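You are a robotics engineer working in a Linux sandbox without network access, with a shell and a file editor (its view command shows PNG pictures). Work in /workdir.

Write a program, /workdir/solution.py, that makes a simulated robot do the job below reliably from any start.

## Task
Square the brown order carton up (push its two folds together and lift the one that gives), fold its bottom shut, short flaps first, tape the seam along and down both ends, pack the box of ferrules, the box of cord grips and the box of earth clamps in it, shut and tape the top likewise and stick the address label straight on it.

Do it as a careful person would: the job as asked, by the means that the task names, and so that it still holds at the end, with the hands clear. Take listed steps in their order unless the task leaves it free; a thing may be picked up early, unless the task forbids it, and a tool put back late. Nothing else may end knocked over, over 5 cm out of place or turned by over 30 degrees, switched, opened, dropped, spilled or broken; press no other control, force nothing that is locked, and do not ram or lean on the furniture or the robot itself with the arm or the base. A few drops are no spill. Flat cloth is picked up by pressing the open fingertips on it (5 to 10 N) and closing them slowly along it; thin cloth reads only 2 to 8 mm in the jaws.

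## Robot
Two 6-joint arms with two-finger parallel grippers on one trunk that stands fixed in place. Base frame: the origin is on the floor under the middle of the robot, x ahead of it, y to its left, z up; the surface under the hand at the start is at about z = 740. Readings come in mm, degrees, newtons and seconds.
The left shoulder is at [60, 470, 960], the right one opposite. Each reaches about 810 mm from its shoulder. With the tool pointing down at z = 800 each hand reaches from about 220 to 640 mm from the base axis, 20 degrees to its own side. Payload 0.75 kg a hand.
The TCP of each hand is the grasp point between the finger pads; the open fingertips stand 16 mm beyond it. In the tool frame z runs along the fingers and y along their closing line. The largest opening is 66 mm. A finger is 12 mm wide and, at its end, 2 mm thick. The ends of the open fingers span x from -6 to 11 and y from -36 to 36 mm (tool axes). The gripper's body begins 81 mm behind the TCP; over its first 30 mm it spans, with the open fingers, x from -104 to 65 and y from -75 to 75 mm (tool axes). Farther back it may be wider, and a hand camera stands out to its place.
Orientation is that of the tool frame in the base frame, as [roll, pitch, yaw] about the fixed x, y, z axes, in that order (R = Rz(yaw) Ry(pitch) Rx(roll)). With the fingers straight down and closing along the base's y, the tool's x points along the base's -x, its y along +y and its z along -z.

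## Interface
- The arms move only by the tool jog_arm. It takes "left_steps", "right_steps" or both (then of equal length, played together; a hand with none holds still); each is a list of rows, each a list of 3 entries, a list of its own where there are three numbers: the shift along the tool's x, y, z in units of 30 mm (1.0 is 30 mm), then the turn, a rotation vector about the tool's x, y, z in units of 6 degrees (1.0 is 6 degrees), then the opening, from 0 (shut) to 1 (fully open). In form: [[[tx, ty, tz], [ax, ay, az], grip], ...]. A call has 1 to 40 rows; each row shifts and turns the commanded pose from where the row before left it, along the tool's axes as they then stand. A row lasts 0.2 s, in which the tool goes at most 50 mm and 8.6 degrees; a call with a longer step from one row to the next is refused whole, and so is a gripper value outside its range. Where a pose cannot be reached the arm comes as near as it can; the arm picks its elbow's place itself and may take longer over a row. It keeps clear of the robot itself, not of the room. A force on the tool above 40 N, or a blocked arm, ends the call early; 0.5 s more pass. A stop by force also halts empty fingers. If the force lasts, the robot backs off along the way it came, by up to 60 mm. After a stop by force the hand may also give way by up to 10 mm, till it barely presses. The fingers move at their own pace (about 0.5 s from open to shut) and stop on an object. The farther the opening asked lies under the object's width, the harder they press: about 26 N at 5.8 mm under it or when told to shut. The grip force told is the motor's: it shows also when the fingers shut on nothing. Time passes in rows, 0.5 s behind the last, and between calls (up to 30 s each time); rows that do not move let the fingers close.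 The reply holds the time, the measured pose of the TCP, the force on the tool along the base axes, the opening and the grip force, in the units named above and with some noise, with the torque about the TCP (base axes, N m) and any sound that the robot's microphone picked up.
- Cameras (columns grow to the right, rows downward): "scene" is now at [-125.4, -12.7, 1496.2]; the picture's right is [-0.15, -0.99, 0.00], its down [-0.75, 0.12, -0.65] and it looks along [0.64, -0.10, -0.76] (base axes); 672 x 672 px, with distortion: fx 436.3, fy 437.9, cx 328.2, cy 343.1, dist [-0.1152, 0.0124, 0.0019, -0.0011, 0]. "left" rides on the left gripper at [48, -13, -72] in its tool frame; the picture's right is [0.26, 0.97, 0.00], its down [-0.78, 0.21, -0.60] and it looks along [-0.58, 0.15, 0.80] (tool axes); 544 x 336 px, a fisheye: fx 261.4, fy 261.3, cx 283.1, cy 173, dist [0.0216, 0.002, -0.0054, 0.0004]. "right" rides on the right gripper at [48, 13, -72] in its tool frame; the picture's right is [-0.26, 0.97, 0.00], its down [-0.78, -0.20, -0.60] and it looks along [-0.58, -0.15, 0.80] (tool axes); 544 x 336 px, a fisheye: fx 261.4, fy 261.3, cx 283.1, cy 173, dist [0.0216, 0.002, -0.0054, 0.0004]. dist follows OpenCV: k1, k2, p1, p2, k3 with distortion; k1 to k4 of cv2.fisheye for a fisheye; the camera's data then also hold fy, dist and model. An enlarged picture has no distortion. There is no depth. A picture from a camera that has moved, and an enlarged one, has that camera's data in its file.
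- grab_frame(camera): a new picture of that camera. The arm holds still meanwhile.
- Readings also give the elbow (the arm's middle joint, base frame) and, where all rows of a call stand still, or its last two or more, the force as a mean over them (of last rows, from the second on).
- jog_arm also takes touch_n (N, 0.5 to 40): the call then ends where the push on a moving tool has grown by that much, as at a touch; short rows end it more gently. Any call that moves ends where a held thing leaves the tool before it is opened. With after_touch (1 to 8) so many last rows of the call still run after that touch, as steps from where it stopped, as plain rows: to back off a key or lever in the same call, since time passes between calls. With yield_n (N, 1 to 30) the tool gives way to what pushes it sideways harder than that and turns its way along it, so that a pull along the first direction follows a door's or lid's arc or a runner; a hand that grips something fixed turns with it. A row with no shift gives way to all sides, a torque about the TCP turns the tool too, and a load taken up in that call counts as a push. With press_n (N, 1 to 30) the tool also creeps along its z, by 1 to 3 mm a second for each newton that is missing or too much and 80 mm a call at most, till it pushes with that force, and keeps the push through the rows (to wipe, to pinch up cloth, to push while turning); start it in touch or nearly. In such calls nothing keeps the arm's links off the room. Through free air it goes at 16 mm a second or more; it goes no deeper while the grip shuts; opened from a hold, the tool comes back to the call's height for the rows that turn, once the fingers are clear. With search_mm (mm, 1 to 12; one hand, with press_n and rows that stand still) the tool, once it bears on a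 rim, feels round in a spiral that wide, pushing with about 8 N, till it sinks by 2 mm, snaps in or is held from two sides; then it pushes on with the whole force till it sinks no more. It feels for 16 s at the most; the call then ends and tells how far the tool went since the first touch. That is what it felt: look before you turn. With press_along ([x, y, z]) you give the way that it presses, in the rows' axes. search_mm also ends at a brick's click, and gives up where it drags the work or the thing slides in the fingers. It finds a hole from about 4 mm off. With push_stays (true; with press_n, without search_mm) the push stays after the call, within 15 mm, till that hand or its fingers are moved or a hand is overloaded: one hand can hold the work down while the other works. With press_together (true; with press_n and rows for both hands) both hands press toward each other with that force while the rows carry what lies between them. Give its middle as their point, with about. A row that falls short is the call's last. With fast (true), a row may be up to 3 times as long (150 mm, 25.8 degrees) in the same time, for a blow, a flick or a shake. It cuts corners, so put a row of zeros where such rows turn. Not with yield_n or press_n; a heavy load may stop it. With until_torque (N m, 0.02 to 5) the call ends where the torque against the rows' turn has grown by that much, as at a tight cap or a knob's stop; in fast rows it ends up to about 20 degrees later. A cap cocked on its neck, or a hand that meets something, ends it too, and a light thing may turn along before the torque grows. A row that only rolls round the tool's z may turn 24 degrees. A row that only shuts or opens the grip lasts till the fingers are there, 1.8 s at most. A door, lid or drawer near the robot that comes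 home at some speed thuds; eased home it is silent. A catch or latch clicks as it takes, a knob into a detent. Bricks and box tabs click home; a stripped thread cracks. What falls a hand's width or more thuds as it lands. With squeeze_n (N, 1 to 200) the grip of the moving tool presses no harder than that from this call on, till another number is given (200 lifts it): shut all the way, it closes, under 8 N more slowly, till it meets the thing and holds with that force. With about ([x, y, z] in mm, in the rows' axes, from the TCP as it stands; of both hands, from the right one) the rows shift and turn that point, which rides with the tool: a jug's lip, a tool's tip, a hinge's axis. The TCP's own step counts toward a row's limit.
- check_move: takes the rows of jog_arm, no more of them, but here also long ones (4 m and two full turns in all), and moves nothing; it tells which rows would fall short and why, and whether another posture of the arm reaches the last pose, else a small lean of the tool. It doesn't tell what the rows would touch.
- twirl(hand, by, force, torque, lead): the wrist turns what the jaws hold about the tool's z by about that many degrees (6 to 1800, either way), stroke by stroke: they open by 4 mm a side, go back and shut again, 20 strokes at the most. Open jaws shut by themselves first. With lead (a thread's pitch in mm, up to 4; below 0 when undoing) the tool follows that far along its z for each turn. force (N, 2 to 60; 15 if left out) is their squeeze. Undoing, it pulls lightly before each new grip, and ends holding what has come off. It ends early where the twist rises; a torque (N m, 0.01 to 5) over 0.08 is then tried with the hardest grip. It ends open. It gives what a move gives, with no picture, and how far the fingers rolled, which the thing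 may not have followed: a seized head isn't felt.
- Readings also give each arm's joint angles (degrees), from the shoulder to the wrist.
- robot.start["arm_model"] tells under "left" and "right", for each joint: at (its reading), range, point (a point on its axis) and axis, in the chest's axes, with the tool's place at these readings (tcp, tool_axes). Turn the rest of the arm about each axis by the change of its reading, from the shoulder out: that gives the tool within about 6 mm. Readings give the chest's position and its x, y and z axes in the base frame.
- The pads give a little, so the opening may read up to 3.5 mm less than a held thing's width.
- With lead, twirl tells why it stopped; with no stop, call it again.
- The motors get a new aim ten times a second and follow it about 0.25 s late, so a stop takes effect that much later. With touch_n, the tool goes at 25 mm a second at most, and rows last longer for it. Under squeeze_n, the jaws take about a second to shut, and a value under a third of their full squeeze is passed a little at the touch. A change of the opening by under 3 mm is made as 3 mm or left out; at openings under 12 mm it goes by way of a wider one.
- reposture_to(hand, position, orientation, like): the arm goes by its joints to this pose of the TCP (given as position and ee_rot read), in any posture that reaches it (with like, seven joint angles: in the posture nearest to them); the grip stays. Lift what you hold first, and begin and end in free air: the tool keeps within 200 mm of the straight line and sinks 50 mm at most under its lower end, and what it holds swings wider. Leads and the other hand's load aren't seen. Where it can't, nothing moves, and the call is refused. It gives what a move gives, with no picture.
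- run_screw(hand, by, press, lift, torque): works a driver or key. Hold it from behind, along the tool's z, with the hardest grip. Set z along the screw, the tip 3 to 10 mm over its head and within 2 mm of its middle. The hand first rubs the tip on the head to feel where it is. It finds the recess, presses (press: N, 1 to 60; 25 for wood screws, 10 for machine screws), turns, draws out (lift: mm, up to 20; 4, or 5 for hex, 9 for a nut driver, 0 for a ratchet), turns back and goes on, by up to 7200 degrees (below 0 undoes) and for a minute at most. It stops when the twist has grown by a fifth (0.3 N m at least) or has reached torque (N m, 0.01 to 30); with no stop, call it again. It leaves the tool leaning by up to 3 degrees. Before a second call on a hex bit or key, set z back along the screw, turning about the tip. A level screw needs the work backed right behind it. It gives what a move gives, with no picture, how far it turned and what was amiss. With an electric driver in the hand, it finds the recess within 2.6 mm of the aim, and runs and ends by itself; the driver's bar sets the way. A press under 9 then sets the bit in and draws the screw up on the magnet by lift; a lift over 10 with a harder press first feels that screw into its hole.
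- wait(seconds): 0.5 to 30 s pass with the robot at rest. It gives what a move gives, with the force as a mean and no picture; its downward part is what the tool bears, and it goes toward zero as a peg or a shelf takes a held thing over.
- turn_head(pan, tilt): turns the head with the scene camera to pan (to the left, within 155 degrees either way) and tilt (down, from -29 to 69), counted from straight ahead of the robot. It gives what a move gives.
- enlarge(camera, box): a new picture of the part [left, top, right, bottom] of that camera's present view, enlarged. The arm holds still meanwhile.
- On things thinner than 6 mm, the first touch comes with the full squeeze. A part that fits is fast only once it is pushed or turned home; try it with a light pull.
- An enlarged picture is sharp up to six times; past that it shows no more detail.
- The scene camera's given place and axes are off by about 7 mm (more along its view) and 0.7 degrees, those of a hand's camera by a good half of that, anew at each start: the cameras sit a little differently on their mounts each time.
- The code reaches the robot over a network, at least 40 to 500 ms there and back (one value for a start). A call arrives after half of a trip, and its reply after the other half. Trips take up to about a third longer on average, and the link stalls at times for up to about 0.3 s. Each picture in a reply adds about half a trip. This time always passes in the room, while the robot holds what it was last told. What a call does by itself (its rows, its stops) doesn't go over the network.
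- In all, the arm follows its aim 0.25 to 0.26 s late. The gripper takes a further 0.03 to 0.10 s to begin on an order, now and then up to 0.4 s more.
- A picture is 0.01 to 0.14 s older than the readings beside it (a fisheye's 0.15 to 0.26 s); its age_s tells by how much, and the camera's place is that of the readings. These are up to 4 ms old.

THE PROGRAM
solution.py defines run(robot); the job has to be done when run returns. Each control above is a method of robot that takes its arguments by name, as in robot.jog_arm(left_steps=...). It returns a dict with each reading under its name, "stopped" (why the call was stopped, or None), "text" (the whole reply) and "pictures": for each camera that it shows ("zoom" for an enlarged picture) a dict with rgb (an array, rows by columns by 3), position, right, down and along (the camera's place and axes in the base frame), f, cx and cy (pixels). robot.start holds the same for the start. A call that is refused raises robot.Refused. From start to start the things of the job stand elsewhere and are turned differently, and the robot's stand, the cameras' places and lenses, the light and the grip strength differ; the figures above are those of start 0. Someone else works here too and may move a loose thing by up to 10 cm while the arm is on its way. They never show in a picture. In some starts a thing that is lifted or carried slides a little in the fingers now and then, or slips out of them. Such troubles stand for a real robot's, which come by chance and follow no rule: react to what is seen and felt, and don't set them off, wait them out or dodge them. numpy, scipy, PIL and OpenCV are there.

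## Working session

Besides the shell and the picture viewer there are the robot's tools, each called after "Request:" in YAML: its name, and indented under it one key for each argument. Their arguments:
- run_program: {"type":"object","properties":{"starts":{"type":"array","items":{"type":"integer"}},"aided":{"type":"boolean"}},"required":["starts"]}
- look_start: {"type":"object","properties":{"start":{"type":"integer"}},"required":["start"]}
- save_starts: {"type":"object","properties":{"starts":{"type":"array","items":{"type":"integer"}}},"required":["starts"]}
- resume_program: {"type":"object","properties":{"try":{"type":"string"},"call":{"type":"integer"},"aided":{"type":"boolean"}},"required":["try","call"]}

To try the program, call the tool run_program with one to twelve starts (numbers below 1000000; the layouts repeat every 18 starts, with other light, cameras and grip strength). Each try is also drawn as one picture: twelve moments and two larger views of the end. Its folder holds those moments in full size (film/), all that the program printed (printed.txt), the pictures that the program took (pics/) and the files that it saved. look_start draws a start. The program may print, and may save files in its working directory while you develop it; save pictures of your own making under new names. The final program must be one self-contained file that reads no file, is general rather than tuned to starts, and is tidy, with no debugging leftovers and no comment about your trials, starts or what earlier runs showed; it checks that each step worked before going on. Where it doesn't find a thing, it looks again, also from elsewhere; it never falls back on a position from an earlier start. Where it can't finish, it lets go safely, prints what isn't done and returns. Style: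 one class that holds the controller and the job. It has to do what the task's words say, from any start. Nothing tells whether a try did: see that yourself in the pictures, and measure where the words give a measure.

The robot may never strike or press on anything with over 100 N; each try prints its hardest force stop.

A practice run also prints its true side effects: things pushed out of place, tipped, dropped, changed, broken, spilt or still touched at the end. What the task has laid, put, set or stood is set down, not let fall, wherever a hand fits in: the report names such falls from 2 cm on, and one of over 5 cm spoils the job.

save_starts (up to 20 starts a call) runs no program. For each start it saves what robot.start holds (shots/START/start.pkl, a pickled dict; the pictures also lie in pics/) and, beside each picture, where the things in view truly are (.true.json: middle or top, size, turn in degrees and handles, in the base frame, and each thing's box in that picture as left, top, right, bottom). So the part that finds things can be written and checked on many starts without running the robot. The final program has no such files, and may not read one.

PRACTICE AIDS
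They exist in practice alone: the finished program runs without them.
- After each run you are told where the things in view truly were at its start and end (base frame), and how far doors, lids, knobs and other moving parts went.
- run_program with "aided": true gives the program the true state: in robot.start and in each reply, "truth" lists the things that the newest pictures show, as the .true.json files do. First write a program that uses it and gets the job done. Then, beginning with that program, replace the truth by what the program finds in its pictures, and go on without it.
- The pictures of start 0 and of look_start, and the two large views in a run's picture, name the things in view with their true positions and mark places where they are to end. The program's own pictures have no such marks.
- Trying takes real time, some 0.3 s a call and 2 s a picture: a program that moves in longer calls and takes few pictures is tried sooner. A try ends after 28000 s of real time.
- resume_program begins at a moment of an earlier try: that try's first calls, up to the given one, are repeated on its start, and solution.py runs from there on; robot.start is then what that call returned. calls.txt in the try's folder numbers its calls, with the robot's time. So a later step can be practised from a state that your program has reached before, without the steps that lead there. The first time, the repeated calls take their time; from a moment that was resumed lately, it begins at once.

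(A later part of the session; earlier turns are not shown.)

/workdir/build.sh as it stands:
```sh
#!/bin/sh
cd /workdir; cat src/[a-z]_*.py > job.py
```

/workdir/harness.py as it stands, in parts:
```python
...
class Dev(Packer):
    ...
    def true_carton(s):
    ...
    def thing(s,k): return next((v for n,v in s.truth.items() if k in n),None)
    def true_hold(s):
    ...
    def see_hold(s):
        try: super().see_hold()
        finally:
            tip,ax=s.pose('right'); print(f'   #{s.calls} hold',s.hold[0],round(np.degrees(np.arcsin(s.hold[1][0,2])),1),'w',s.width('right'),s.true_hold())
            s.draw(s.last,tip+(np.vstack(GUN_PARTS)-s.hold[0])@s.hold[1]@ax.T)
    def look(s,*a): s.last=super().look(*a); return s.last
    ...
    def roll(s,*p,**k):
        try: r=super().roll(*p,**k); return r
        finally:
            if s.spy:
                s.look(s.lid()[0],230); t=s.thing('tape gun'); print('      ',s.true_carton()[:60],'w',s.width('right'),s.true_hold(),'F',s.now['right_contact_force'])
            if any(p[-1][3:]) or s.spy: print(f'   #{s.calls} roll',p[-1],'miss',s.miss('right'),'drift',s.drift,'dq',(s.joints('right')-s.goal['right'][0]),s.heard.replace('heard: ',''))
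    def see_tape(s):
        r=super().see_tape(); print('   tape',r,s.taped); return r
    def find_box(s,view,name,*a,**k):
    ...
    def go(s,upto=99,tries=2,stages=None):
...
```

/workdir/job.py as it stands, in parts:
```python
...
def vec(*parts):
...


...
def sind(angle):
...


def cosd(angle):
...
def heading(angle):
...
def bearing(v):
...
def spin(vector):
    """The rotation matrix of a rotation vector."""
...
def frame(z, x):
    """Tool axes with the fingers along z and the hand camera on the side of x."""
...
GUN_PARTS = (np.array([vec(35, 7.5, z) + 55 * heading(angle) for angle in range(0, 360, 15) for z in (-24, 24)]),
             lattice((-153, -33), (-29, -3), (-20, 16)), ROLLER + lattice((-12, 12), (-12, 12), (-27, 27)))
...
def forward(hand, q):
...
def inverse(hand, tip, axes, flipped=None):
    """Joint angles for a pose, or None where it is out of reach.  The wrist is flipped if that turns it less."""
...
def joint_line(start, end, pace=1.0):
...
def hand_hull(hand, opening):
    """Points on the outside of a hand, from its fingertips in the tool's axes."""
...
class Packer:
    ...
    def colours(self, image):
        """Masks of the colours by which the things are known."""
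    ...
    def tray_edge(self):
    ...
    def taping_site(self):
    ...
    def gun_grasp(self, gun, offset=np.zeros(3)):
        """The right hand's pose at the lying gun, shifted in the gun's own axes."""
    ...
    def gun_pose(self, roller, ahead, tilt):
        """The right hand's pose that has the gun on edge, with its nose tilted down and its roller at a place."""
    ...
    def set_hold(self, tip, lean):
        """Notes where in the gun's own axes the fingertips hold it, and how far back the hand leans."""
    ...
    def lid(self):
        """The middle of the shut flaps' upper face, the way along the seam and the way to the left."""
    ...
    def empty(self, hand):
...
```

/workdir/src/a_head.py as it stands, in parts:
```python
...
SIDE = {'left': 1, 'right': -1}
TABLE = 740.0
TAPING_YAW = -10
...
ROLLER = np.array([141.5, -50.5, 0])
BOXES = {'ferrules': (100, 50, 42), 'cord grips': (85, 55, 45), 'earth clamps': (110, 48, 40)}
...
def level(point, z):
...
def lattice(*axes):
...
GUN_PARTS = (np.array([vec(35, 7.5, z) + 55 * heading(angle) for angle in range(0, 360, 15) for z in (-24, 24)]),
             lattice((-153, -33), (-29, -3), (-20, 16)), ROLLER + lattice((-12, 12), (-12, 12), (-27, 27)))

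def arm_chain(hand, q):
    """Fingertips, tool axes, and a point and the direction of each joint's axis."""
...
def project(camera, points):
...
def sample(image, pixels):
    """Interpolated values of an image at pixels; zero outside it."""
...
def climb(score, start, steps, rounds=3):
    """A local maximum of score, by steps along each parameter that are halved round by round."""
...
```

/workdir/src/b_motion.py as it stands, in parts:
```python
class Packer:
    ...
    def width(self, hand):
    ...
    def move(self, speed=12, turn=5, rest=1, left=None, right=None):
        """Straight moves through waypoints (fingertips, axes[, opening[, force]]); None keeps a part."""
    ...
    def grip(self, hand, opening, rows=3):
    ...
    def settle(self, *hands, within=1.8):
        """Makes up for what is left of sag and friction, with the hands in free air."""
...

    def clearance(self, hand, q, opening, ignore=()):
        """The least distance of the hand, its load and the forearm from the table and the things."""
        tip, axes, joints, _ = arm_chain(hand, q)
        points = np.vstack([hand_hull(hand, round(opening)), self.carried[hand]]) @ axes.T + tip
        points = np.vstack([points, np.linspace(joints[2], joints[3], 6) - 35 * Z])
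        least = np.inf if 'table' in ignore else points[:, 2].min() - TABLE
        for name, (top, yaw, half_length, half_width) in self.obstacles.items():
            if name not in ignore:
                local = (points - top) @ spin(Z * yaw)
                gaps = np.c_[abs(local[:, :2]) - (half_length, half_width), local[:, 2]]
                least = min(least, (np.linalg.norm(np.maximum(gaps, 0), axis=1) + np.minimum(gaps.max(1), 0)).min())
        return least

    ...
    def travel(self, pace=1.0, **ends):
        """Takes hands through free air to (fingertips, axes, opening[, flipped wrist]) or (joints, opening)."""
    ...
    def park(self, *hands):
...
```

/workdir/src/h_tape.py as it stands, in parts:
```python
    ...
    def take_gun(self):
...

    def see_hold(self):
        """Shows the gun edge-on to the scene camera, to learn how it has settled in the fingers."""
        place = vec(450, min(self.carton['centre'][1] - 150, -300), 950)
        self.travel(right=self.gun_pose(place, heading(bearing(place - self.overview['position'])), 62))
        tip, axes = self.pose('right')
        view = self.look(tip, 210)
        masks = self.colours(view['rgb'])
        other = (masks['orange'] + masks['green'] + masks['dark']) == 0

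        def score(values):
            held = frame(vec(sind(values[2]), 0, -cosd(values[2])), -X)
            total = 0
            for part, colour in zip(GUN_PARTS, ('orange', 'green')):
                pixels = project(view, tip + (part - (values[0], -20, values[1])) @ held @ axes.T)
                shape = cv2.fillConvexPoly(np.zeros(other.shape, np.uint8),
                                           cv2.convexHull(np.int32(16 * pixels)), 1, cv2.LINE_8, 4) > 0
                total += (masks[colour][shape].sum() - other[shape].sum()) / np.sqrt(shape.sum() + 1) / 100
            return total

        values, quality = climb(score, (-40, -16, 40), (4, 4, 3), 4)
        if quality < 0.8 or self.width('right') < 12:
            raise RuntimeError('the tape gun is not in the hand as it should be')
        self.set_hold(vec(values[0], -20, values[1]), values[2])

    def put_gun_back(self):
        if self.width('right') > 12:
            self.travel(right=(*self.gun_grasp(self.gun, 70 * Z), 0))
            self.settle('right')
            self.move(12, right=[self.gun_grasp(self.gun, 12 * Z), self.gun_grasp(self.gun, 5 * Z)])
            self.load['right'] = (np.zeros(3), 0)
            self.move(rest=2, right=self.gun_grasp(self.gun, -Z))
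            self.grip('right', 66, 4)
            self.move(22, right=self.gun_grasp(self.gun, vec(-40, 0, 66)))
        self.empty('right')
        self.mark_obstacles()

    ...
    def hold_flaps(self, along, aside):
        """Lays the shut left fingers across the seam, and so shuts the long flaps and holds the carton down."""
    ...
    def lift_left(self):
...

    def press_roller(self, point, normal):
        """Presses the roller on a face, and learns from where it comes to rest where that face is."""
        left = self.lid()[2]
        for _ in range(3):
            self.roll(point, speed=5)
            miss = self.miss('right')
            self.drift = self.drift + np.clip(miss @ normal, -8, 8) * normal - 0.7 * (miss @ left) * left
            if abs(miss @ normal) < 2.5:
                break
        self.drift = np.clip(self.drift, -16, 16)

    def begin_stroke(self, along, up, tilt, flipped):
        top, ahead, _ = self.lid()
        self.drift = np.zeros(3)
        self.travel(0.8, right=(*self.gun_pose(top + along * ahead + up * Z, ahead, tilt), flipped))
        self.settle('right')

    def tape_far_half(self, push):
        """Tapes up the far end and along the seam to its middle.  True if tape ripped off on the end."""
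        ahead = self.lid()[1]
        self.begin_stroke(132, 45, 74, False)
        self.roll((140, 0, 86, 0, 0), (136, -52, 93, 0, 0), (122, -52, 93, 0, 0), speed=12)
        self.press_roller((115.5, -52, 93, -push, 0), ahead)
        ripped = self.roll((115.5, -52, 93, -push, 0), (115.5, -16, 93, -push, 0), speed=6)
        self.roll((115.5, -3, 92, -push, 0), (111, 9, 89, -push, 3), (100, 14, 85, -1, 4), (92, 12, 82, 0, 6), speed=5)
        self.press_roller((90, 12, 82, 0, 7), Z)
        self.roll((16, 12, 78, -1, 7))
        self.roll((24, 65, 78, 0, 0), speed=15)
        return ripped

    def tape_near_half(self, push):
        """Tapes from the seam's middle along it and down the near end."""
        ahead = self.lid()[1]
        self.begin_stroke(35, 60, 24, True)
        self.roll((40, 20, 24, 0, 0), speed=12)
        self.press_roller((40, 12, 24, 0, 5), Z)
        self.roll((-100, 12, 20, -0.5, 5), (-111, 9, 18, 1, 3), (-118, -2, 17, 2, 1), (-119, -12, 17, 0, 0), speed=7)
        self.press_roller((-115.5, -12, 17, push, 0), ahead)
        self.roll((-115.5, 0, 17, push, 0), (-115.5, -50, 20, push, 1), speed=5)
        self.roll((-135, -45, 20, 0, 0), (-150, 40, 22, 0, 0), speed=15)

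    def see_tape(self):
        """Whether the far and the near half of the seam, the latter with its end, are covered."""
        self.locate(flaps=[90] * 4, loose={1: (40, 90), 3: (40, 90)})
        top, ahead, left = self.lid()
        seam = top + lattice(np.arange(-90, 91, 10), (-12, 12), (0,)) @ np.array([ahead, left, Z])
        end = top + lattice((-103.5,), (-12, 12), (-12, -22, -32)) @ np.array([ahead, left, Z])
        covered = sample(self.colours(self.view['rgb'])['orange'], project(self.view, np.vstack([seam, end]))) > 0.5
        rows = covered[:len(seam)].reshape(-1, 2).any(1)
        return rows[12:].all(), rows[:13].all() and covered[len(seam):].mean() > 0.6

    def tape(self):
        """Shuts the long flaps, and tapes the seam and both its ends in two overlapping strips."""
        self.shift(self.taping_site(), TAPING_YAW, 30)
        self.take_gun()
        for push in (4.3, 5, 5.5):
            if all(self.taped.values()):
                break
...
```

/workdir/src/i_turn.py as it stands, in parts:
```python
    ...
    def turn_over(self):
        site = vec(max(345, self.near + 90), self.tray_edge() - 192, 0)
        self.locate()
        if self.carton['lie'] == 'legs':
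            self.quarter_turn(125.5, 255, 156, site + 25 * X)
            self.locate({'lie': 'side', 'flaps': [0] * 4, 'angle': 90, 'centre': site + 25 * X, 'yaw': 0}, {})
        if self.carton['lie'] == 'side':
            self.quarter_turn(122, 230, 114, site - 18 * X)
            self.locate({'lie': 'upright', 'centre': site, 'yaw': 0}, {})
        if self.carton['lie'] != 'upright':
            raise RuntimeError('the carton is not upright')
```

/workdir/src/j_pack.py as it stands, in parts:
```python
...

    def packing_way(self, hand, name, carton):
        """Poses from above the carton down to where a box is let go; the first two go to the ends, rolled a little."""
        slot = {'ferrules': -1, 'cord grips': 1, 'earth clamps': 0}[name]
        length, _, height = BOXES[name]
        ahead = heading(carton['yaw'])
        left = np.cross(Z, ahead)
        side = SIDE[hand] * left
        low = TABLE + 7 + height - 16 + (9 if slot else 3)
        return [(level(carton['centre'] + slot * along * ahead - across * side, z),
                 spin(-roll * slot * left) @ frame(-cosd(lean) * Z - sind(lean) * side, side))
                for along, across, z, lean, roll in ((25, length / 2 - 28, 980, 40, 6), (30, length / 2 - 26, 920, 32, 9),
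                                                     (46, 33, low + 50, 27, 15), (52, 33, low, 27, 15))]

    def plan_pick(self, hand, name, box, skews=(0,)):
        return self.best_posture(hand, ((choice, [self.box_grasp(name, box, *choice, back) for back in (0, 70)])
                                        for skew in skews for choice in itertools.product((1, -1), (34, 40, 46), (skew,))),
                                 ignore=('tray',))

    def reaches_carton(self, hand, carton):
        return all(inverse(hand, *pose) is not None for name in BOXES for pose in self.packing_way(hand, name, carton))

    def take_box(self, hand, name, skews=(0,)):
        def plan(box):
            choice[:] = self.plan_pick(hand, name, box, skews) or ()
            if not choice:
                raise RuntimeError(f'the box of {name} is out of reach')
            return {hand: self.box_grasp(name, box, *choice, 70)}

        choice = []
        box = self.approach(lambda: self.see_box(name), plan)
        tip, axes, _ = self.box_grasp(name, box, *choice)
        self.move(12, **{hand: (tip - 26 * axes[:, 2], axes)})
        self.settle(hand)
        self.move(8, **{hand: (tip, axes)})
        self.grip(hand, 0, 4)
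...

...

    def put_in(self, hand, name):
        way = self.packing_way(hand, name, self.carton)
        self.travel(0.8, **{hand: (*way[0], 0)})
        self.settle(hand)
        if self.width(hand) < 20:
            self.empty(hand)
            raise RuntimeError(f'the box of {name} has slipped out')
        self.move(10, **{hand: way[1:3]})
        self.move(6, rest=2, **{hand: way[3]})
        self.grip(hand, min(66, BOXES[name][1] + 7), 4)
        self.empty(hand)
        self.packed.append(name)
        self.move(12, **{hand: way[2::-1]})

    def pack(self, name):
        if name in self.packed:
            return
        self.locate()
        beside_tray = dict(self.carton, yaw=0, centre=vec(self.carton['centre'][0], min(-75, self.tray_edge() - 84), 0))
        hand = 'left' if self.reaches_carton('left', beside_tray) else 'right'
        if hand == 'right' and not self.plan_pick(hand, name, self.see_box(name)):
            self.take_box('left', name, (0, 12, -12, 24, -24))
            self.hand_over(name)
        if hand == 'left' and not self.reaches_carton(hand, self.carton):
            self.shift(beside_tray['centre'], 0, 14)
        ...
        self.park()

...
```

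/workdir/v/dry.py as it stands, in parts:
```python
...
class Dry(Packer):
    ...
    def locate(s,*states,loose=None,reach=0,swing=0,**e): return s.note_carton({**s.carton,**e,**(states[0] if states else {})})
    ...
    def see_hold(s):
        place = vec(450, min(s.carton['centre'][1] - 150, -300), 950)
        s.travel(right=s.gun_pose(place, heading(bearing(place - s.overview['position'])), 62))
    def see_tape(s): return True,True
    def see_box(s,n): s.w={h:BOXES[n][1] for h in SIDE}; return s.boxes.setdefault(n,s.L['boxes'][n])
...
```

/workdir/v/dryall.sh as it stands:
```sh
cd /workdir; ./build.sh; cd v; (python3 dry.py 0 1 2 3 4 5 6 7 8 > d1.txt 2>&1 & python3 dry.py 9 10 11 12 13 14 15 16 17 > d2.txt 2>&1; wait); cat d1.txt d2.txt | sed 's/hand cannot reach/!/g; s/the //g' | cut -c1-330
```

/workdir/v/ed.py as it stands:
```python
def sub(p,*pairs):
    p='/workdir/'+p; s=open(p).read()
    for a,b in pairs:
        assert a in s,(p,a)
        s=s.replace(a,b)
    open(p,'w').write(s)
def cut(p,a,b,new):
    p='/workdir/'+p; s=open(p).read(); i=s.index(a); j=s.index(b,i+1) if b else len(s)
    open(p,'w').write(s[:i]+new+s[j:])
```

View /tmp/m.png

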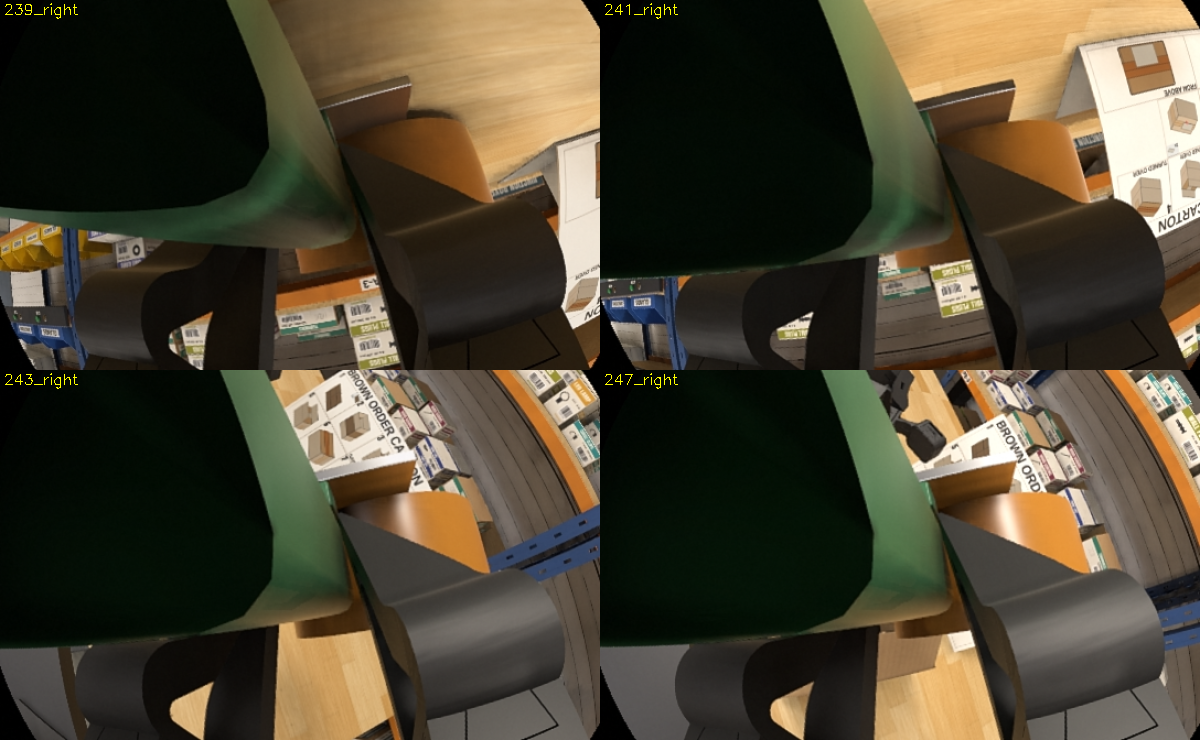

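```bash
cd /workdir/v; cat > t.py <<'EOF'
from dry import *
d=Dry(3); d.set_hold(vec(-41,-20,-16),40)
def tq(q):
    tip,ax=forward('right',q); r=ax@((vec(15,-5,0)-d.hold[0])@d.hold[1]); G=ax@d.hold[1].T
    return np.cross(r,-4.5*Z)@G[:,1]
for lie,c,yaw in (('legs',vec(360,-150,0),-10),('upright',vec(385,-160,0),-10),('legs',vec(360,-198,0),-10)):
    d.carton=dict(lie=lie,centre=c,yaw=yaw,angle=90,flaps=[90]*4); top,a,l=d.lid()
    print(lie,c)
    for s,u,t in ((132,45,74),(115,-52,93),(90,12,82),(24,65,78),(24,65,70),(24,65,60),(24,65,50),(24,65,40),(35,60,24),(40,12,24),(-30,12,22),(-100,12,20),(-115,-50,20),(-150,40,22)):
        p=d.gun_pose(top+s*a+u*Z,a,t); print((s,u,t),inverse('right',*p[:2],False),inverse('right',*p[:2],True))
    A=inverse('right',*d.gun_pose(top+24*a+65*Z,a,78)[:2],False); B=inverse('right',*d.gun_pose(top+35*a+60*Z,a,24)[:2],True)
    print([round(tq(q)) for q in joint_line(A,B,.8)])
    place = vec(450, min(c[1] - 150, -300), 950); S=inverse('right',*d.gun_pose(place, heading(bearing(place - d.overview['position'])), 62)[:2]); print('show',S)
    print([round(tq(q)) for q in joint_line(S,B,.8)])
    C=inverse('right',*d.gun_pose(top-150*a+40*Z,a,22)[:2],True)
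    print([round(tq(q)) for q in joint_line(C,S,1)])
print('lying',tq(inverse('right',*d.gun_grasp(d.gun))),inverse('right',*d.gun_grasp(d.gun)))
EOF
python3 t.py
```

```text
legs [ 360. -150.    0.]
(132, 45, 74) [ 25.   4.  79.  38.  59. 108.] [  25.    4.   79. -142.  -59.  -72.]
(115, -52, 93) [ 18.  20.  76.  49.  67. 107.] [  18.   20.   76. -131.  -67.  -73.]
(90, 12, 82) [ 24.   4.  85.  42.  60. 109.] [  24.    4.   85. -138.  -60.  -71.]
(24, 65, 78) [ 34.  -8.  89.  33.  58. 121.] [  34.   -8.   89. -147.  -58.  -59.]
(24, 65, 70) [ 40. -14.  97.  25.  50. 122.] [  40.  -14.   97. -155.  -50.  -58.]
(24, 65, 60) [ 49. -20. 106.  11.  39. 130.] [  49.  -20.  106. -169.  -39.  -50.]
(24, 65, 50) [ 59. -24. 115. -13.  30. 148.] [ 59. -24. 115. 167. -30. -32.]
(24, 65, 40) None [ 70. -26. 123. 132. -28.  -3.]
(35, 60, 24) [  81.  -23.  135.  -95.   37. -144.] [ 81. -23. 135.  85. -37.  36.]
(40, 12, 24) [  80.  -17.  141. -110.   39. -125.] [ 80. -17. 141.  70. -39.  55.]
(-30, 12, 22) [  99.  -13.  140.  -99.   55. -128.] [ 99. -13. 140.  81. -55.  52.]
(-100, 12, 20) [ 115.   -6.  135.  -90.   69. -127.] [115.  -6. 135.  90. -69.  53.]
(-115, -50, 20) [ 117.    6.  137.  -94.   71. -113.] [117.   6. 137.  86. -71.  67.]
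(-150, 40, 22) [ 122.   -5.  125.  -83.   74. -135.] [122.  -5. 125.  97. -74.  45.]
[54, 38, 24, 11, 0, -10, -18, -24, -28, -30, -30, -27, -23, -16, -8, 3, 15, 29]
show [ 23. -24. 117.  26.  37. 113.]
[50, 37, 24, 14, 4, -4, -10, -15, -18, -19, -18, -15, -10, -3, 6, 17, 29]
[16, 4, -6, -16, -26, -34, -40, -45, -49, -50, -50, -48, -44, -38, -31, -21, -10, 2, 16, 31, 47, 64]
upright [ 385. -160.    0.]
(132, 45, 74) [22.  8. 87. 44. 53. 97.] [  22.    8.   87. -136.  -53.  -83.]
(115, -52, 93) [16. 26. 78. 52. 63. 98.] [  16.   26.   78. -128.  -63.  -82.]
(90, 12, 82) [22.  9. 91. 48. 54. 98.] [  22.    9.   91. -132.  -54.  -82.]
(24, 65, 78) [ 30.  -6.  99.  40.  51. 108.] [  30.   -6.   99. -140.  -51.  -72.]
(24, 65, 70) [ 35. -12. 107.  36.  41. 108.] [  35.  -12.  107. -144.  -41.  -72.]
(24, 65, 60) [ 43. -18. 116.  25.  28. 113.] [  43.  -18.  116. -155.  -28.  -67.]
(24, 65, 50) [ 53. -22. 125.  -4.  16. 137.] None
(24, 65, 40) [  63.  -23.  133.  -71.   15. -160.] [ 63. -23. 133. 109. -15.  20.]
(35, 60, 24) [  74.  -16.  144. -121.   36. -116.] [ 74. -16. 144.  59. -36.  64.]
(40, 12, 24) [  73.   -7.  148. -135.   43.  -99.] [ 73.  -7. 148.  45. -43.  81.]
(-30, 12, 22) [  93.   -4.  148. -115.   56. -106.] [ 93.  -4. 148.  65. -56.  74.]
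(-100, 12, 20) [ 110.    2.  143. -100.   67. -110.] [110.   2. 143.  80. -67.  70.]
(-115, -50, 20) [ 113.   17.  142. -103.   72.  -96.] [113.  17. 142.  77. -72.  84.]
(-150, 40, 22) [ 119.   -1.  135.  -89.   71. -120.] [119.  -1. 135.  91. -71.  60.]
[63, 56, 50, 44, 40, 36, 33, 31, 29, 28, 27, 27, 28, 28, 29, 29]
show [ 21. -25. 117.  27.  37. 112.]
[54, 46, 39, 32, 27, 22, 19, 17, 16, 16, 17, 19, 22, 25, 29]
[22, 17, 11, 5, -1, -7, -11, -16, -19, -21, -21, -20, -18, -15, -9, -3, 5, 15, 26, 37, 50, 64]
legs [ 360. -198.    0.]
(132, 45, 74) [ 18.   1.  84.  42.  63. 102.] [  18.    1.   84. -138.  -63.  -78.]
(115, -52, 93) [ 12.  17.  80.  50.  70. 101.] [  12.   17.   80. -130.  -70.  -79.]
(90, 12, 82) [ 18.   1.  89.  45.  64. 103.] [  18.    1.   89. -135.  -64.  -77.]
(24, 65, 78) [ 26. -13.  94.  38.  63. 113.] [  26.  -13.   94. -142.  -63.  -67.]
(24, 65, 70) [ 31. -19. 102.  32.  54. 113.] [  31.  -19.  102. -148.  -54.  -67.]
(24, 65, 60) [ 41. -26. 111.  21.  42. 118.] [  41.  -26.  111. -159.  -42.  -62.]
(24, 65, 50) [ 52. -32. 120.  -1.  31. 133.] None
(24, 65, 40) [ 65. -35. 129. -37.  27. 164.] [ 65. -35. 129. 143. -27. -16.]
(35, 60, 24) [  79.  -33.  142.  -91.   35. -149.] [ 79. -33. 142.  89. -35.  31.]
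(40, 12, 24) [  77.  -28.  149. -110.   36. -127.] [ 77. -28. 149.  70. -36.  53.]
(-30, 12, 22) [ 101.  -23.  148.  -96.   57. -130.] [101. -23. 148.  84. -57.  50.]
(-100, 12, 20) [ 120.  -14.  143.  -87.   73. -127.] [120. -14. 143.  93. -73.  53.]
(-115, -50, 20) [ 123.   -0.  145.  -90.   74. -110.] [123.  -0. 145.  90. -74.  70.]
(-150, 40, 22) [ 128.  -13.  133.  -80.   79. -134.] [128. -13. 133. 100. -79.  46.]
[54, 38, 24, 11, -1, -11, -19, -25, -29, -31, -31, -29, -24, -17, -9, 2, 15, 29]
show [ 15. -27. 119.  31.  40. 107.]
[50, 37, 26, 15, 6, -2, -9, -14, -18, -20, -20, -18, -15, -9, -2, 7, 17, 29]
[19, 10, 1, -7, -15, -23, -30, -36, -41, -45, -48, -50, -50, -49, -46, -42, -37, -30, -22, -13, -2, 9, 22, 35, 49, 64]
lying 251.99999999999997 [ -3.  25. 139. -10. -24.   5.]
```

```bash
cd /workdir/v; cat > t.py <<'EOF'
from dry import *
d=Dry(3); d.set_hold(vec(-41,-20,-16),40)
d.carton=dict(lie='legs',centre=vec(358,-145,0),yaw=-9.6,angle=90,flaps=[90]*4); top,a,l=d.lid(); M=np.column_stack([a,l,Z])
axes=spin(18*Z)@frame(-sind(66)*l-cosd(66)*Z,Z); H=hand_hull('left',0)@axes.T+top+48*l
G=(np.vstack(GUN_PARTS)-d.hold[0])@d.hold[1]
A=inverse('right',*d.gun_pose(top+24*a+65*Z,a,78)[:2],False); B=inverse('right',*d.gun_pose(top+35*a+60*Z,a,24)[:2],True)
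for q in joint_line(A,B,.8):
    tip,ax=forward('right',q); P=G@ax.T+tip; r=tip+ax@d.lever['right']
    print(q,(r-top)@M,round(cdist(P,H).min()))
EOF
python3 t.py; sed -n '225,236p' ../runs/087_start3/calls.txt | cut -c1-200
```

```text
[ 37.  -8.  92.  36.  53. 117.] [21. 30. 69.] 32
[ 40.  -9.  94.  38.  48. 112.] [17. 57. 73.] 21
[ 42. -10.  97.  41.  42. 107.] [14. 81. 79.] 9
[ 45. -11.  99.  44.  37. 102.] [ 10. 102.  85.] 7
[ 48. -12. 102.  47.  32.  98.] [  7. 119.  91.] 16
[ 50. -12. 104.  50.  26.  93.] [  4. 132.  96.] 6
[ 53. -13. 107.  53.  21.  88.] [  3. 141. 100.] 7
[ 55. -14. 109.  56.  16.  84.] [  2. 147. 103.] 10
[ 58. -15. 112.  59.  10.  79.] [  3. 149. 104.] 8
[ 61. -16. 114.  62.   5.  74.] [  4. 146. 104.] 9
[ 63. -16. 117.  65.  -0.  70.] [  7. 140. 102.] 10
[ 66. -17. 120.  68.  -5.  65.] [ 10. 130.  98.] 9
[ 69. -18. 122.  71. -11.  60.] [ 14. 116.  93.] 16
[ 71. -19. 125.  74. -16.  55.] [18. 99. 87.] 6
[ 74. -20. 127.  76. -21.  51.] [22. 78. 80.] 9
[ 76. -20. 130.  79. -27.  46.] [27. 55. 73.] 27
[ 79. -21. 132.  82. -32.  41.] [31. 29. 66.] 40
[ 82. -22. 135.  85. -37.  37.] [35. -0. 60.] 52
225 518.6 s jog_arm
226 518.9 s enlarge
227 521.1 s jog_arm
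228 521.4 s enlarge
229 523.6 s jog_arm
230 525.2 s jog_arm
231 527.6 s jog_arm
232 532.4 s jog_arm
233 533.6 s jog_arm
234 535.6 s jog_arm
235 535.9 s enlarge
236 537.7 s jog_arm
```

```bash
cd /workdir; grep -n "hold " runs/08[5-7]_start3/printed.txt | cut -c1-200; grep -n "Gun\|gunpose" -A7 dev.py | head -50; python3 mont.py /tmp/m.png 2 672 runs/087_start3/fit0197.jpg runs/087_start3/fit0258.jpg
```

```text
runs/085_start3/printed.txt:64:   #186 hold [-43. -16. -18.] 41.0 w 21.9 true tip [-41.  -19.8 -13.5] lean 39.2 roller err [ 1.3 -2.5  4.2]
runs/086_start3/printed.txt:36:   #185 hold [-42.5 -16.  -19.5] 41.0 w 21.9 true tip [-40.4 -20.3 -15.4] lean 39.3 roller err [ 2.4 -3.2  4.9]
runs/087_start3/printed.txt:5:   #197 hold [-49.5 -20.  -18.5] 40.4 w 21.9 true tip [-40.9 -20.7 -14.9] lean 39.5 roller err [-1.9  1.6  8.5]
runs/087_start3/printed.txt:52:   #258 hold [-54.  -20.  -13.5] 16.8 w 21.9 true tip [-46.8 -20.3 -14.9] lean 17.5 roller err [-0.8  4.4  5.5]
201:def gunpose(t,guess):
202-    from scipy.optimize import least_squares
203-    g=next((x for x in things(t) if 'gun' in x['name']),None)
204-    if g is None: return None
205-    c=A(*g['centre']); hd=A(*g['handles'][0])
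206-    def res(v):
207-        R=Ro.from_rotvec(v).as_matrix()@guess
208-        tilt=np.degrees(np.arccos(np.clip(R[2,2],-1,1))); yaw=np.degrees(np.arctan2(R[1,0],R[0,0]))
--
224:class Gun:
225-    def __init__(s,d):
226-        s.d=d; a=np.radians(38); s.Rt=frame(A(np.sin(a),0,-np.cos(a)),x=-X); s.pt=A(-46,-16,0)
227-    def rel(s,fit=False):
228:        d=s.d; p,R=d.pose('right'); gp=gunpose(d.truth,R@s.Rt.T)
229-        if gp is None: print('no gun'); return
230-        c,G=gp; k=[x for x in things(d.truth) if x['name']=='brown order carton']; s.c,s.G=c,G
231-        print('  TCP in gun',G.T@(p-c),'rot',rv(s.Rt@R.T@G),'roller',c+G@ROLLER,'elev %.0f'%np.degrees(np.arctan2(-G[2,0],G[2,1])),np.round(G[:,2],2).tolist(),[(x['centre'],x['yaw']) for x in k])
232-        if fit: s.Rt=G.T@R; s.pt=G.T@(p-c)
233-    def pose(s,roller,G): return (roller+G@(s.pt-ROLLER),G@s.Rt)
234-def _hzoom(s,cam,centre,radius):
235-    p,R=s.pose(cam); sg=1 if cam=='right' else -1
```

View /tmp/m.png

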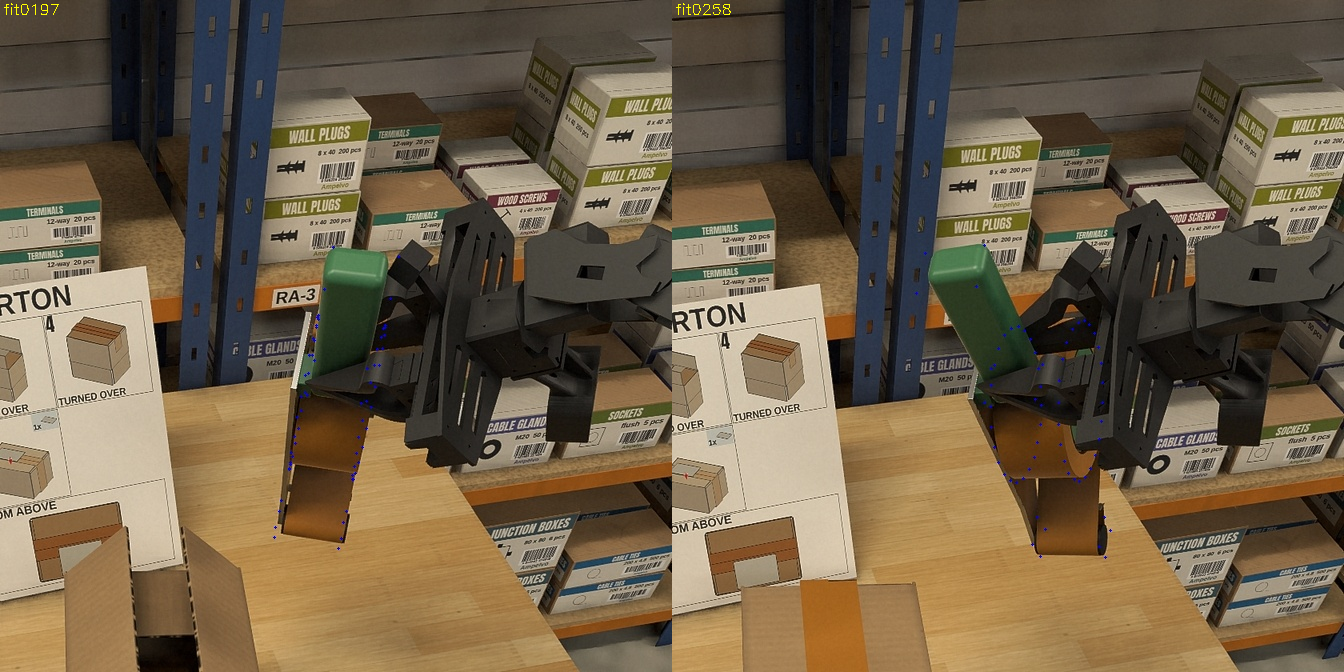

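```bash
cd /workdir; cat > /tmp/e1.py <<'EOF'
import sys; sys.path.insert(0,'v')
from ed import *
cut('src/b_motion.py','    def clearance(','        least = np.inf','''    def body(self, hand, q, opening):
        """Points on a hand, its load and the underside of its forearm."""
        tip, axes, joints, _ = arm_chain(hand, q)
        points = np.vstack([hand_hull(hand, round(opening)), self.carried[hand]]) @ axes.T + tip
        return np.vstack([points, np.linspace(joints[2], joints[3], 6) - 35 * Z])

    def clearance(self, hand, q, opening, ignore=()):
        """The least distance of an arm from the table, the things and the other arm."""
        points = self.body(hand, q, opening)
        other = 'left' if hand == 'right' else 'right'
''')
sub('src/b_motion.py',("""        least = np.inf if 'table' in ignore else points[:, 2].min() - TABLE
""","""        least = min(points[:, 2].min() - TABLE, cdist(points, self.body(other, *self.goal[other][:2])).min() - 20)
"""))
sub('src/a_head.py',("""             lattice((-153, -33), (-29, -3), (-20, 16)), ROLLER + lattice((-12, 12), (-12, 12), (-27, 27)))""",
"""             lattice((-153, -93, -33), (-29, -3), (-20, 16)),
             np.array([middle + 12 * heading(angle) + z * Z for middle in (vec(32, -35, 0), ROLLER)
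                       for angle in range(0, 360, 30) for z in (-24, 24)]))"""))
cut('src/h_tape.py','    def see_hold(','    def put_gun_back','''    def show_gun(self):
        place = vec(400, min(self.carton['centre'][1] - 175, -330), 905)
        self.travel(right=self.gun_pose(place, heading(bearing(place - self.overview['position'])), 85))

    def see_hold(self):
        """Shows the gun edge-on to the scene camera, to learn how it has settled in the fingers."""
        self.show_gun()
        tip, axes = self.pose('right')
        view = self.look(tip - 30 * Z, 210)
        masks = self.colours(view['rgb'])
        other = (masks['orange'] + masks['green'] + masks['dark']) == 0

        def score(values):
            held = frame(vec(sind(values[2]), 0, -cosd(values[2])), -X)
            roll, handle, nose = (cv2.fillConvexPoly(np.zeros(other.shape, np.uint8), cv2.convexHull(np.int32(
                16 * project(view, tip + (part - (values[0], -20, values[1])) @ held @ axes.T))), 1, cv2.LINE_8, 4) > 0
                for part in GUN_PARTS)
            matches = masks['orange'][roll | nose].sum() + masks['green'][handle].sum()
            return (matches - other[roll | nose | handle].sum()) / (roll | nose | handle).sum()

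        values, quality = climb(score, (-40, -16, 40), (4, 4, 3), 4)
        self.parts = quality
        if quality < 0.3 or self.width('right') < 12:
            raise RuntimeError('the tape gun is not in the hand as it should be')
        self.set_hold(vec(values[0], -20, values[1]), values[2])

''')
cut('src/h_tape.py','    def press_roller(','    def begin_stroke','''    def press_roller(self, point, normal):
        """Presses the roller on a face, and learns from where it comes to rest where that face is."""
        for _ in range(3):
            self.roll(point, speed=5)
            miss = self.miss('right') @ normal
            self.drift = self.drift + (np.clip(self.drift @ normal + miss, -15, 15) - self.drift @ normal) * normal
            if abs(miss) < 3:
                break

''')
cut('src/h_tape.py','    def tape_far_half(',None,'''    def tape_far_half(self, push):
        """Tapes up the far end and along the seam nearly to its middle.  True if tape ripped off on the end."""
        self.begin_stroke(88, 45, 80, False)
        self.roll((88, 20, 80, 0, 0), speed=12)
        self.press_roller((88, 12, 80, 0, 6), Z)
        self.roll((92, 32, 80, 0, 0), (138, 28, 84, 0, 0), (136, -52, 93, 0, 0), (122, -52, 93, 0, 0), speed=14)
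        ripped = self.roll((110, -52, 93, -push, 0), (110, -12, 93, -push, 0), speed=5)
        self.roll((112, -2, 92, -push, 0), (111, 7, 89, -push, 3), (103, 11, 85, -1, 5), (92, 12, 82, 0, 7), speed=5)
        self.roll((16, 12, 78, -1, 7))
        self.roll((24, 65, 78, 0, 0), speed=15)
        return ripped

    def tape_near_half(self, push):
        """Tapes from beyond the seam's middle along it and down the near end."""
        ahead = self.lid()[1]
        self.begin_stroke(40, 55, 24, True)
        self.roll((42, 20, 24, 0, 0), speed=12)
        self.roll((42, 8, 24, 0, 5), (-98, 8, 20, -0.5, 5), (-111, 7, 18, 1, 3), (-118, -2, 17, 2, 1), (-119, -12, 17, 0, 0), speed=7)
        self.press_roller((-115.5, -12, 17, push, 0), ahead)
        self.roll((-115.5, 0, 17, push, 0), (-115.5, -50, 20, push, 1), speed=5)
        self.roll((-135, -45, 20, 0, 0), (-150, 40, 22, 0, 0), speed=15)

    def see_tape(self):
        """Notes whether the far and the near half of the seam, the latter with its end, are covered."""
        self.locate({'flaps': [90] * 4}, {'flaps': [90, 45, 90, 45]})
        top, ahead, left = self.lid()
        seam = top + lattice(np.arange(-90, 91, 10), (-12, 12), (0,)) @ np.array([ahead, left, Z])
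        end = top + lattice((-103.5,), (-12, 12), (-12, -22, -32)) @ np.array([ahead, left, Z])
        covered = sample(self.colours(self.view['rgb'])['orange'], project(self.view, np.vstack([seam, end]))) > 0.5
        rows = covered[:len(seam)].reshape(-1, 2).any(1)
        self.taped.update({'far half': rows[12:].all(), 'near half': rows[:13].all() and covered[len(seam):].mean() > 0.6})

    def tape(self):
        """Shuts the long flaps, and tapes the seam and both its ends in two overlapping strips."""
        self.shift(self.taping_site(), TAPING_YAW, 30)
        self.take_gun()
        self.see_hold()
        self.locate()
        for push in (4.3, 5, 5.5):
            if not (self.taped['far end'] and self.taped['far half']):
                self.hold_flaps(-22, -16)
                self.locate(reach=15)
                self.taped['far end'] |= self.tape_far_half(push)
                self.lift_left()
            if not self.taped['near half']:
                self.hold_flaps(0, 48)
                self.tape_near_half(push + 1)
                self.lift_left()
            self.park('left')
            self.see_hold()
            self.see_tape()
            if all(self.taped.values()):
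                break
        self.put_gun_back()
        self.park()
        if not all(self.taped.values()):
            raise RuntimeError('the tape does not cover the seam and its ends')
        self.taped = dict.fromkeys(self.taped, False)
''')
sub('src/i_turn.py',("site = vec(max(345, self.near + 90)","site = vec(max(335, self.near + 95)"),("site + 25 * X)\n","site + 35 * X)\n"),("'centre': site + 25 * X","'centre': site + 35 * X"),("site - 18 * X","site + 16 * X"))
cut('src/j_pack.py','    def packing_way(','    def plan_pick','''    def packing_way(self, hand, name, carton):
        """Poses from above the carton down to where a box is let go, with the cameras threaded in between the flaps.

        The outer boxes go in with the hand rolled; the middle one shoves the first up to the far end.
        """
        down, end, roll = {'ferrules': (38, 40, 14), 'cord grips': (-21, 16, 0), 'earth clamps': (-39, -42, -14)}[name]
        ahead = heading(carton['yaw'])
        left = np.cross(Z, ahead)
        side, middle = SIDE[hand] * left, BOXES[name][0] / 2 - 28
        return [(level(carton['centre'] + along * ahead - across * side, z),
                 spin(-roll * left) @ frame(-cosd(lean) * Z - sind(lean) * side, side))
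                for along, across, z, lean in ((0.8 * down, middle, 985, 28), (0.8 * down, middle + 3, 925, 22),
                                               (0.9 * down, 29, 870, 16), (0.95 * down, 29, 838, 17),
                                               (down, 29, 808, 25), (down, 29, 785, 28), (end, 29, 783, 28))]

''')
cut('src/j_pack.py','    def put_in(','    def pack(','''    def put_in(self, hand, name):
        self.travel(0.8, **{hand: (*self.packing_way(hand, name, self.carton)[0], 0)})
        self.settle(hand)
        way = self.packing_way(hand, name, self.carton)
        for count, pose in enumerate(way[1:], 1):
            if self.width(hand) < 20:
                self.move(12, **{hand: way[count - 1::-1]})
                self.empty(hand)
                raise RuntimeError(f'the box of {name} has slipped out')
            self.move(10 if count < 3 else 6, **{hand: pose})
            if self.miss(hand)[2] > (10 if count < 5 else 22):
                self.move(12, **{hand: way[count - 1::-1]})
                raise RuntimeError(f'the box of {name} does not go in')
        self.grip(hand, min(66, BOXES[name][1] + 7), 4)
        self.empty(hand)
        self.packed.append(name)
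        shift = way[-1][0] - way[-2][0]
        self.move(10, **{hand: [(tip + shift, axes) for tip, axes in way[4:1:-1]] + way[1::-1]})

''')
sub('harness.py',("""s.width('right'),s.true_hold())
""","""s.width('right'),s.parts,s.true_hold())
            pickle.dump((dict(s.last,rgb=np.clip(s.last['rgb'],0,255).astype(np.uint8)),tip,ax,s.true_hold()),open(f'hold{s.calls}.pkl','wb'))
"""),("r=super().see_tape(); print('   tape',r,s.taped); return r","super().see_tape(); print('   tape',s.taped)"),
("s.look(s.lid()[0],230); t=s.thing('tape gun'); print('      ',s.true_carton()[:60],'w',s.width('right'),s.true_hold(),'F',s.now['right_contact_force'])","s.look(s.lid()[0],230); t=s.thing('tape gun'); print('      ',s.true_carton()[:30],'w',s.width('right'),s.true_hold())"))
sub('v/dry.py',("""        place = vec(450, min(s.carton['centre'][1] - 150, -300), 950)
        s.travel(right=s.gun_pose(place, heading(bearing(place - s.overview['position'])), 62))
""","        s.show_gun()\n"),("def see_tape(s): return True,True","def see_tape(s): s.taped.update({'far half':True,'near half':True})"))
EOF
python3 /tmp/e1.py && sh v/dryall.sh | grep -v '^(\|^None'
```

```text
0 734s/3 1:l:tray=1 4:r:jump=20 5:l:tray=4 6:by=r 7:by=r 8:by=r 10:r:jump=20
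1 718s/3 1:l:tray=1 5:l:tray=3 [6 FAIL plan:1429 box of ferrules is out of reach] 6:handover=1 7:handover=1,by=r [8 FAIL plan:1429 box of earth clamps is out of reach] 8:handover=1
2 779s/3 1:l:tray=1 5:l:tray=3 6:by=r 7:handover=1,by=r 8:handover=1,by=r
3 730s/3 1:l:tray=1 4:r:jump=25 5:l:tray=3 6:by=l [7 FAIL put_in:1472 left ! [ 353. -104.  868.]] 7:by=l 8:by=l 10:r:jump=25
4 746s/3 1:l:tray=-2 5:l:tray=3 6:by=r 7:by=r 8:handover=1,by=r
5 739s/3 1:l:tray=7 5:l:tray=7 6:by=l [7 FAIL put_in:1472 left ! [ 353. -104.  868.]] 7:by=l 8:by=l
6 739s/3 1:l:tray=1 5:l:tray=7 6:by=l [7 FAIL put_in:1472 left ! [ 353. -104.  868.]] 7:by=l 8:by=l
7 741s/3 1:l:tray=1 4:r:jump=21 5:l:tray=3 6:by=r 7:by=r 8:handover=1,by=r 10:r:jump=21
8 746s/3 1:l:tray=7 5:l:tray=6 6:by=l [7 FAIL put_in:1472 left ! [ 353. -104.  868.]] 7:by=l 8:by=l
9 747s/3 1:l:tray=5 5:l:tray=3 6:by=l [7 FAIL put_in:1472 left ! [ 353. -104.  868.]] 7:by=l 8:by=l
10 704s/3 1:l:tray=1 4:r:jump=24 5:l:tray=3 6:by=r 7:by=r 8:handover=1,by=r 10:r:jump=24 [11 FAIL stick_label:1533 label is out of reach]
11 739s/3 1:l:tray=1 4:r:jump=20 5:l:tray=3 6:by=l 7:by=l 8:by=l 10:r:jump=20
12 744s/3 1:l:tray=1 5:l:tray=3 6:by=r 7:by=r 8:handover=1,by=r
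13 459s/2 1:l:tray=-7,r:roll=-1 4:r:plat=-1 [5 FAIL carry:1343 right ! [ 370. -361.  995.]] 6:by=r 7:by=r 8:by=r [9 FAIL carry:1338 left ! [ 403. -187.  857.]] [10 FAIL carry:1338 left ! [ 403. -187.  857.]] 11:l:clot=5
14 745s/3 1:l:tray=3 4:r:jump=23 6:by=l [7 FAIL put_in:1472 left ! [ 353. -104.  868.]] 7:by=l 8:by=l 10:r:jump=23
15 656s/3 1:l:tray=3 6:by=r [7 FAIL set_box_down:1449 left ! [349.  37. 842.]] 7:handover=1 [8 FAIL set_box_down:1453 left ! [376.  35. 826.]] 8:handover=1 [11 FAIL stick_label:1533 label is out of reach]
16 735s/3 1:l:tray=1 5:l:tray=3 6:by=r 7:by=r 8:by=r
17 718s/3 1:l:tray=1 5:l:tray=3 [6 FAIL plan:1429 box of ferrules is out of reach] 6:handover=1 7:handover=1,by=r [8 FAIL plan:1429 box of earth clamps is out of reach] 8:handover=1
```

```bash
cd /workdir; cat > /tmp/e1.py <<'EOF'
import sys; sys.path.insert(0,'v')
from ed import *
cut('src/j_pack.py','    def reaches_carton(','    def take_box','''    def reaches_carton(self, hand, carton, margin=0):
        carton = dict(carton, centre=carton['centre'] + margin * heading(-60 * SIDE[hand]))
        return all(inverse(hand, *pose) is not None for name in BOXES for pose in self.packing_way(hand, name, carton))

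''')
sub('src/j_pack.py',("min(-75, self.tray_edge() - 84)","min(-40, self.tray_edge() - 86)"),("self.reaches_carton('left', beside_tray)","self.reaches_carton('left', beside_tray, 10)"),
("not self.reaches_carton(hand, self.carton)","not self.reaches_carton(hand, self.carton, 3)"),("0, 14)\n        self.take_box","0, 12)\n        self.take_box"))
EOF
python3 /tmp/e1.py && sh v/dryall.sh | grep -v '^(\|^None' | sed 's/ 1:l:tray=[-0-9]*//; s/[0-9]*:r:jump=2.//g'
```

```text
0 734s/3  5:l:tray=4 6:by=r 7:by=r 8:by=r 
1 749s/4 5:l:tray=3 6:by=l 7:by=l 8:by=l
2 759s/4 5:l:tray=3 6:by=l 7:by=l 8:by=l
3 740s/3  5:l:tray=3 6:by=l 7:by=l 8:by=l 
4 746s/3 5:l:tray=3 6:by=r 7:by=r 8:handover=1,by=r
5 750s/4 5:l:tray=7 6:by=l 7:by=l 8:by=l
6 746s/3 5:l:tray=7 6:handover=1,by=r 7:by=r 8:by=r
7 741s/3  5:l:tray=3 6:by=r 7:by=r 8:handover=1,by=r 
8 757s/3 5:l:tray=6 6:by=l 7:by=l 8:by=l
9 757s/4 5:l:tray=3 6:by=l 7:by=l 8:by=l
10 704s/3  5:l:tray=3 6:by=r 7:by=r 8:handover=1,by=r  [11 FAIL stick_label:1534 label is out of reach]
11 739s/4  5:l:tray=3 6:by=l 7:by=l 8:by=l 
12 744s/4 5:l:tray=3 6:by=r 7:by=r 8:handover=1,by=r
13 459s/2,r:roll=-1 4:r:plat=-1 [5 FAIL carry:1343 right ! [ 370. -361.  995.]] 6:by=r 7:by=r 8:by=r [9 FAIL carry:1338 left ! [ 403. -187.  857.]] [10 FAIL carry:1338 left ! [ 403. -187.  857.]] 11:l:clot=5
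14 755s/4  6:by=l 7:by=l 8:by=l 
15 656s/3 6:by=r [7 FAIL set_box_down:1450 left ! [349.  37. 842.]] 7:handover=1 [8 FAIL set_box_down:1454 left ! [376.  35. 826.]] 8:handover=1 [11 FAIL stick_label:1534 label is out of reach]
16 735s/3 5:l:tray=3 6:by=r 7:by=r 8:by=r
17 748s/3 5:l:tray=3 6:by=l 7:by=l 8:by=l
```

```bash
cd /workdir; rm ck/6*.pkl ck/7*.pkl ck/8*.pkl; ls ck; cat > solution.py <<'EOF'
import sys; sys.path.insert(0,'/workdir')
from harness import *
def run(robot):
    d=Dev(robot); d.spy=True; d.verbose=('crease','put_in','stick_label'); d.go(tries=1)
EOF
```

```text
128.8_300_469_302.pkl
219.2_300_463_307.pkl
257.2_299_463_306.pkl
417.8_299_464_307.pkl
```

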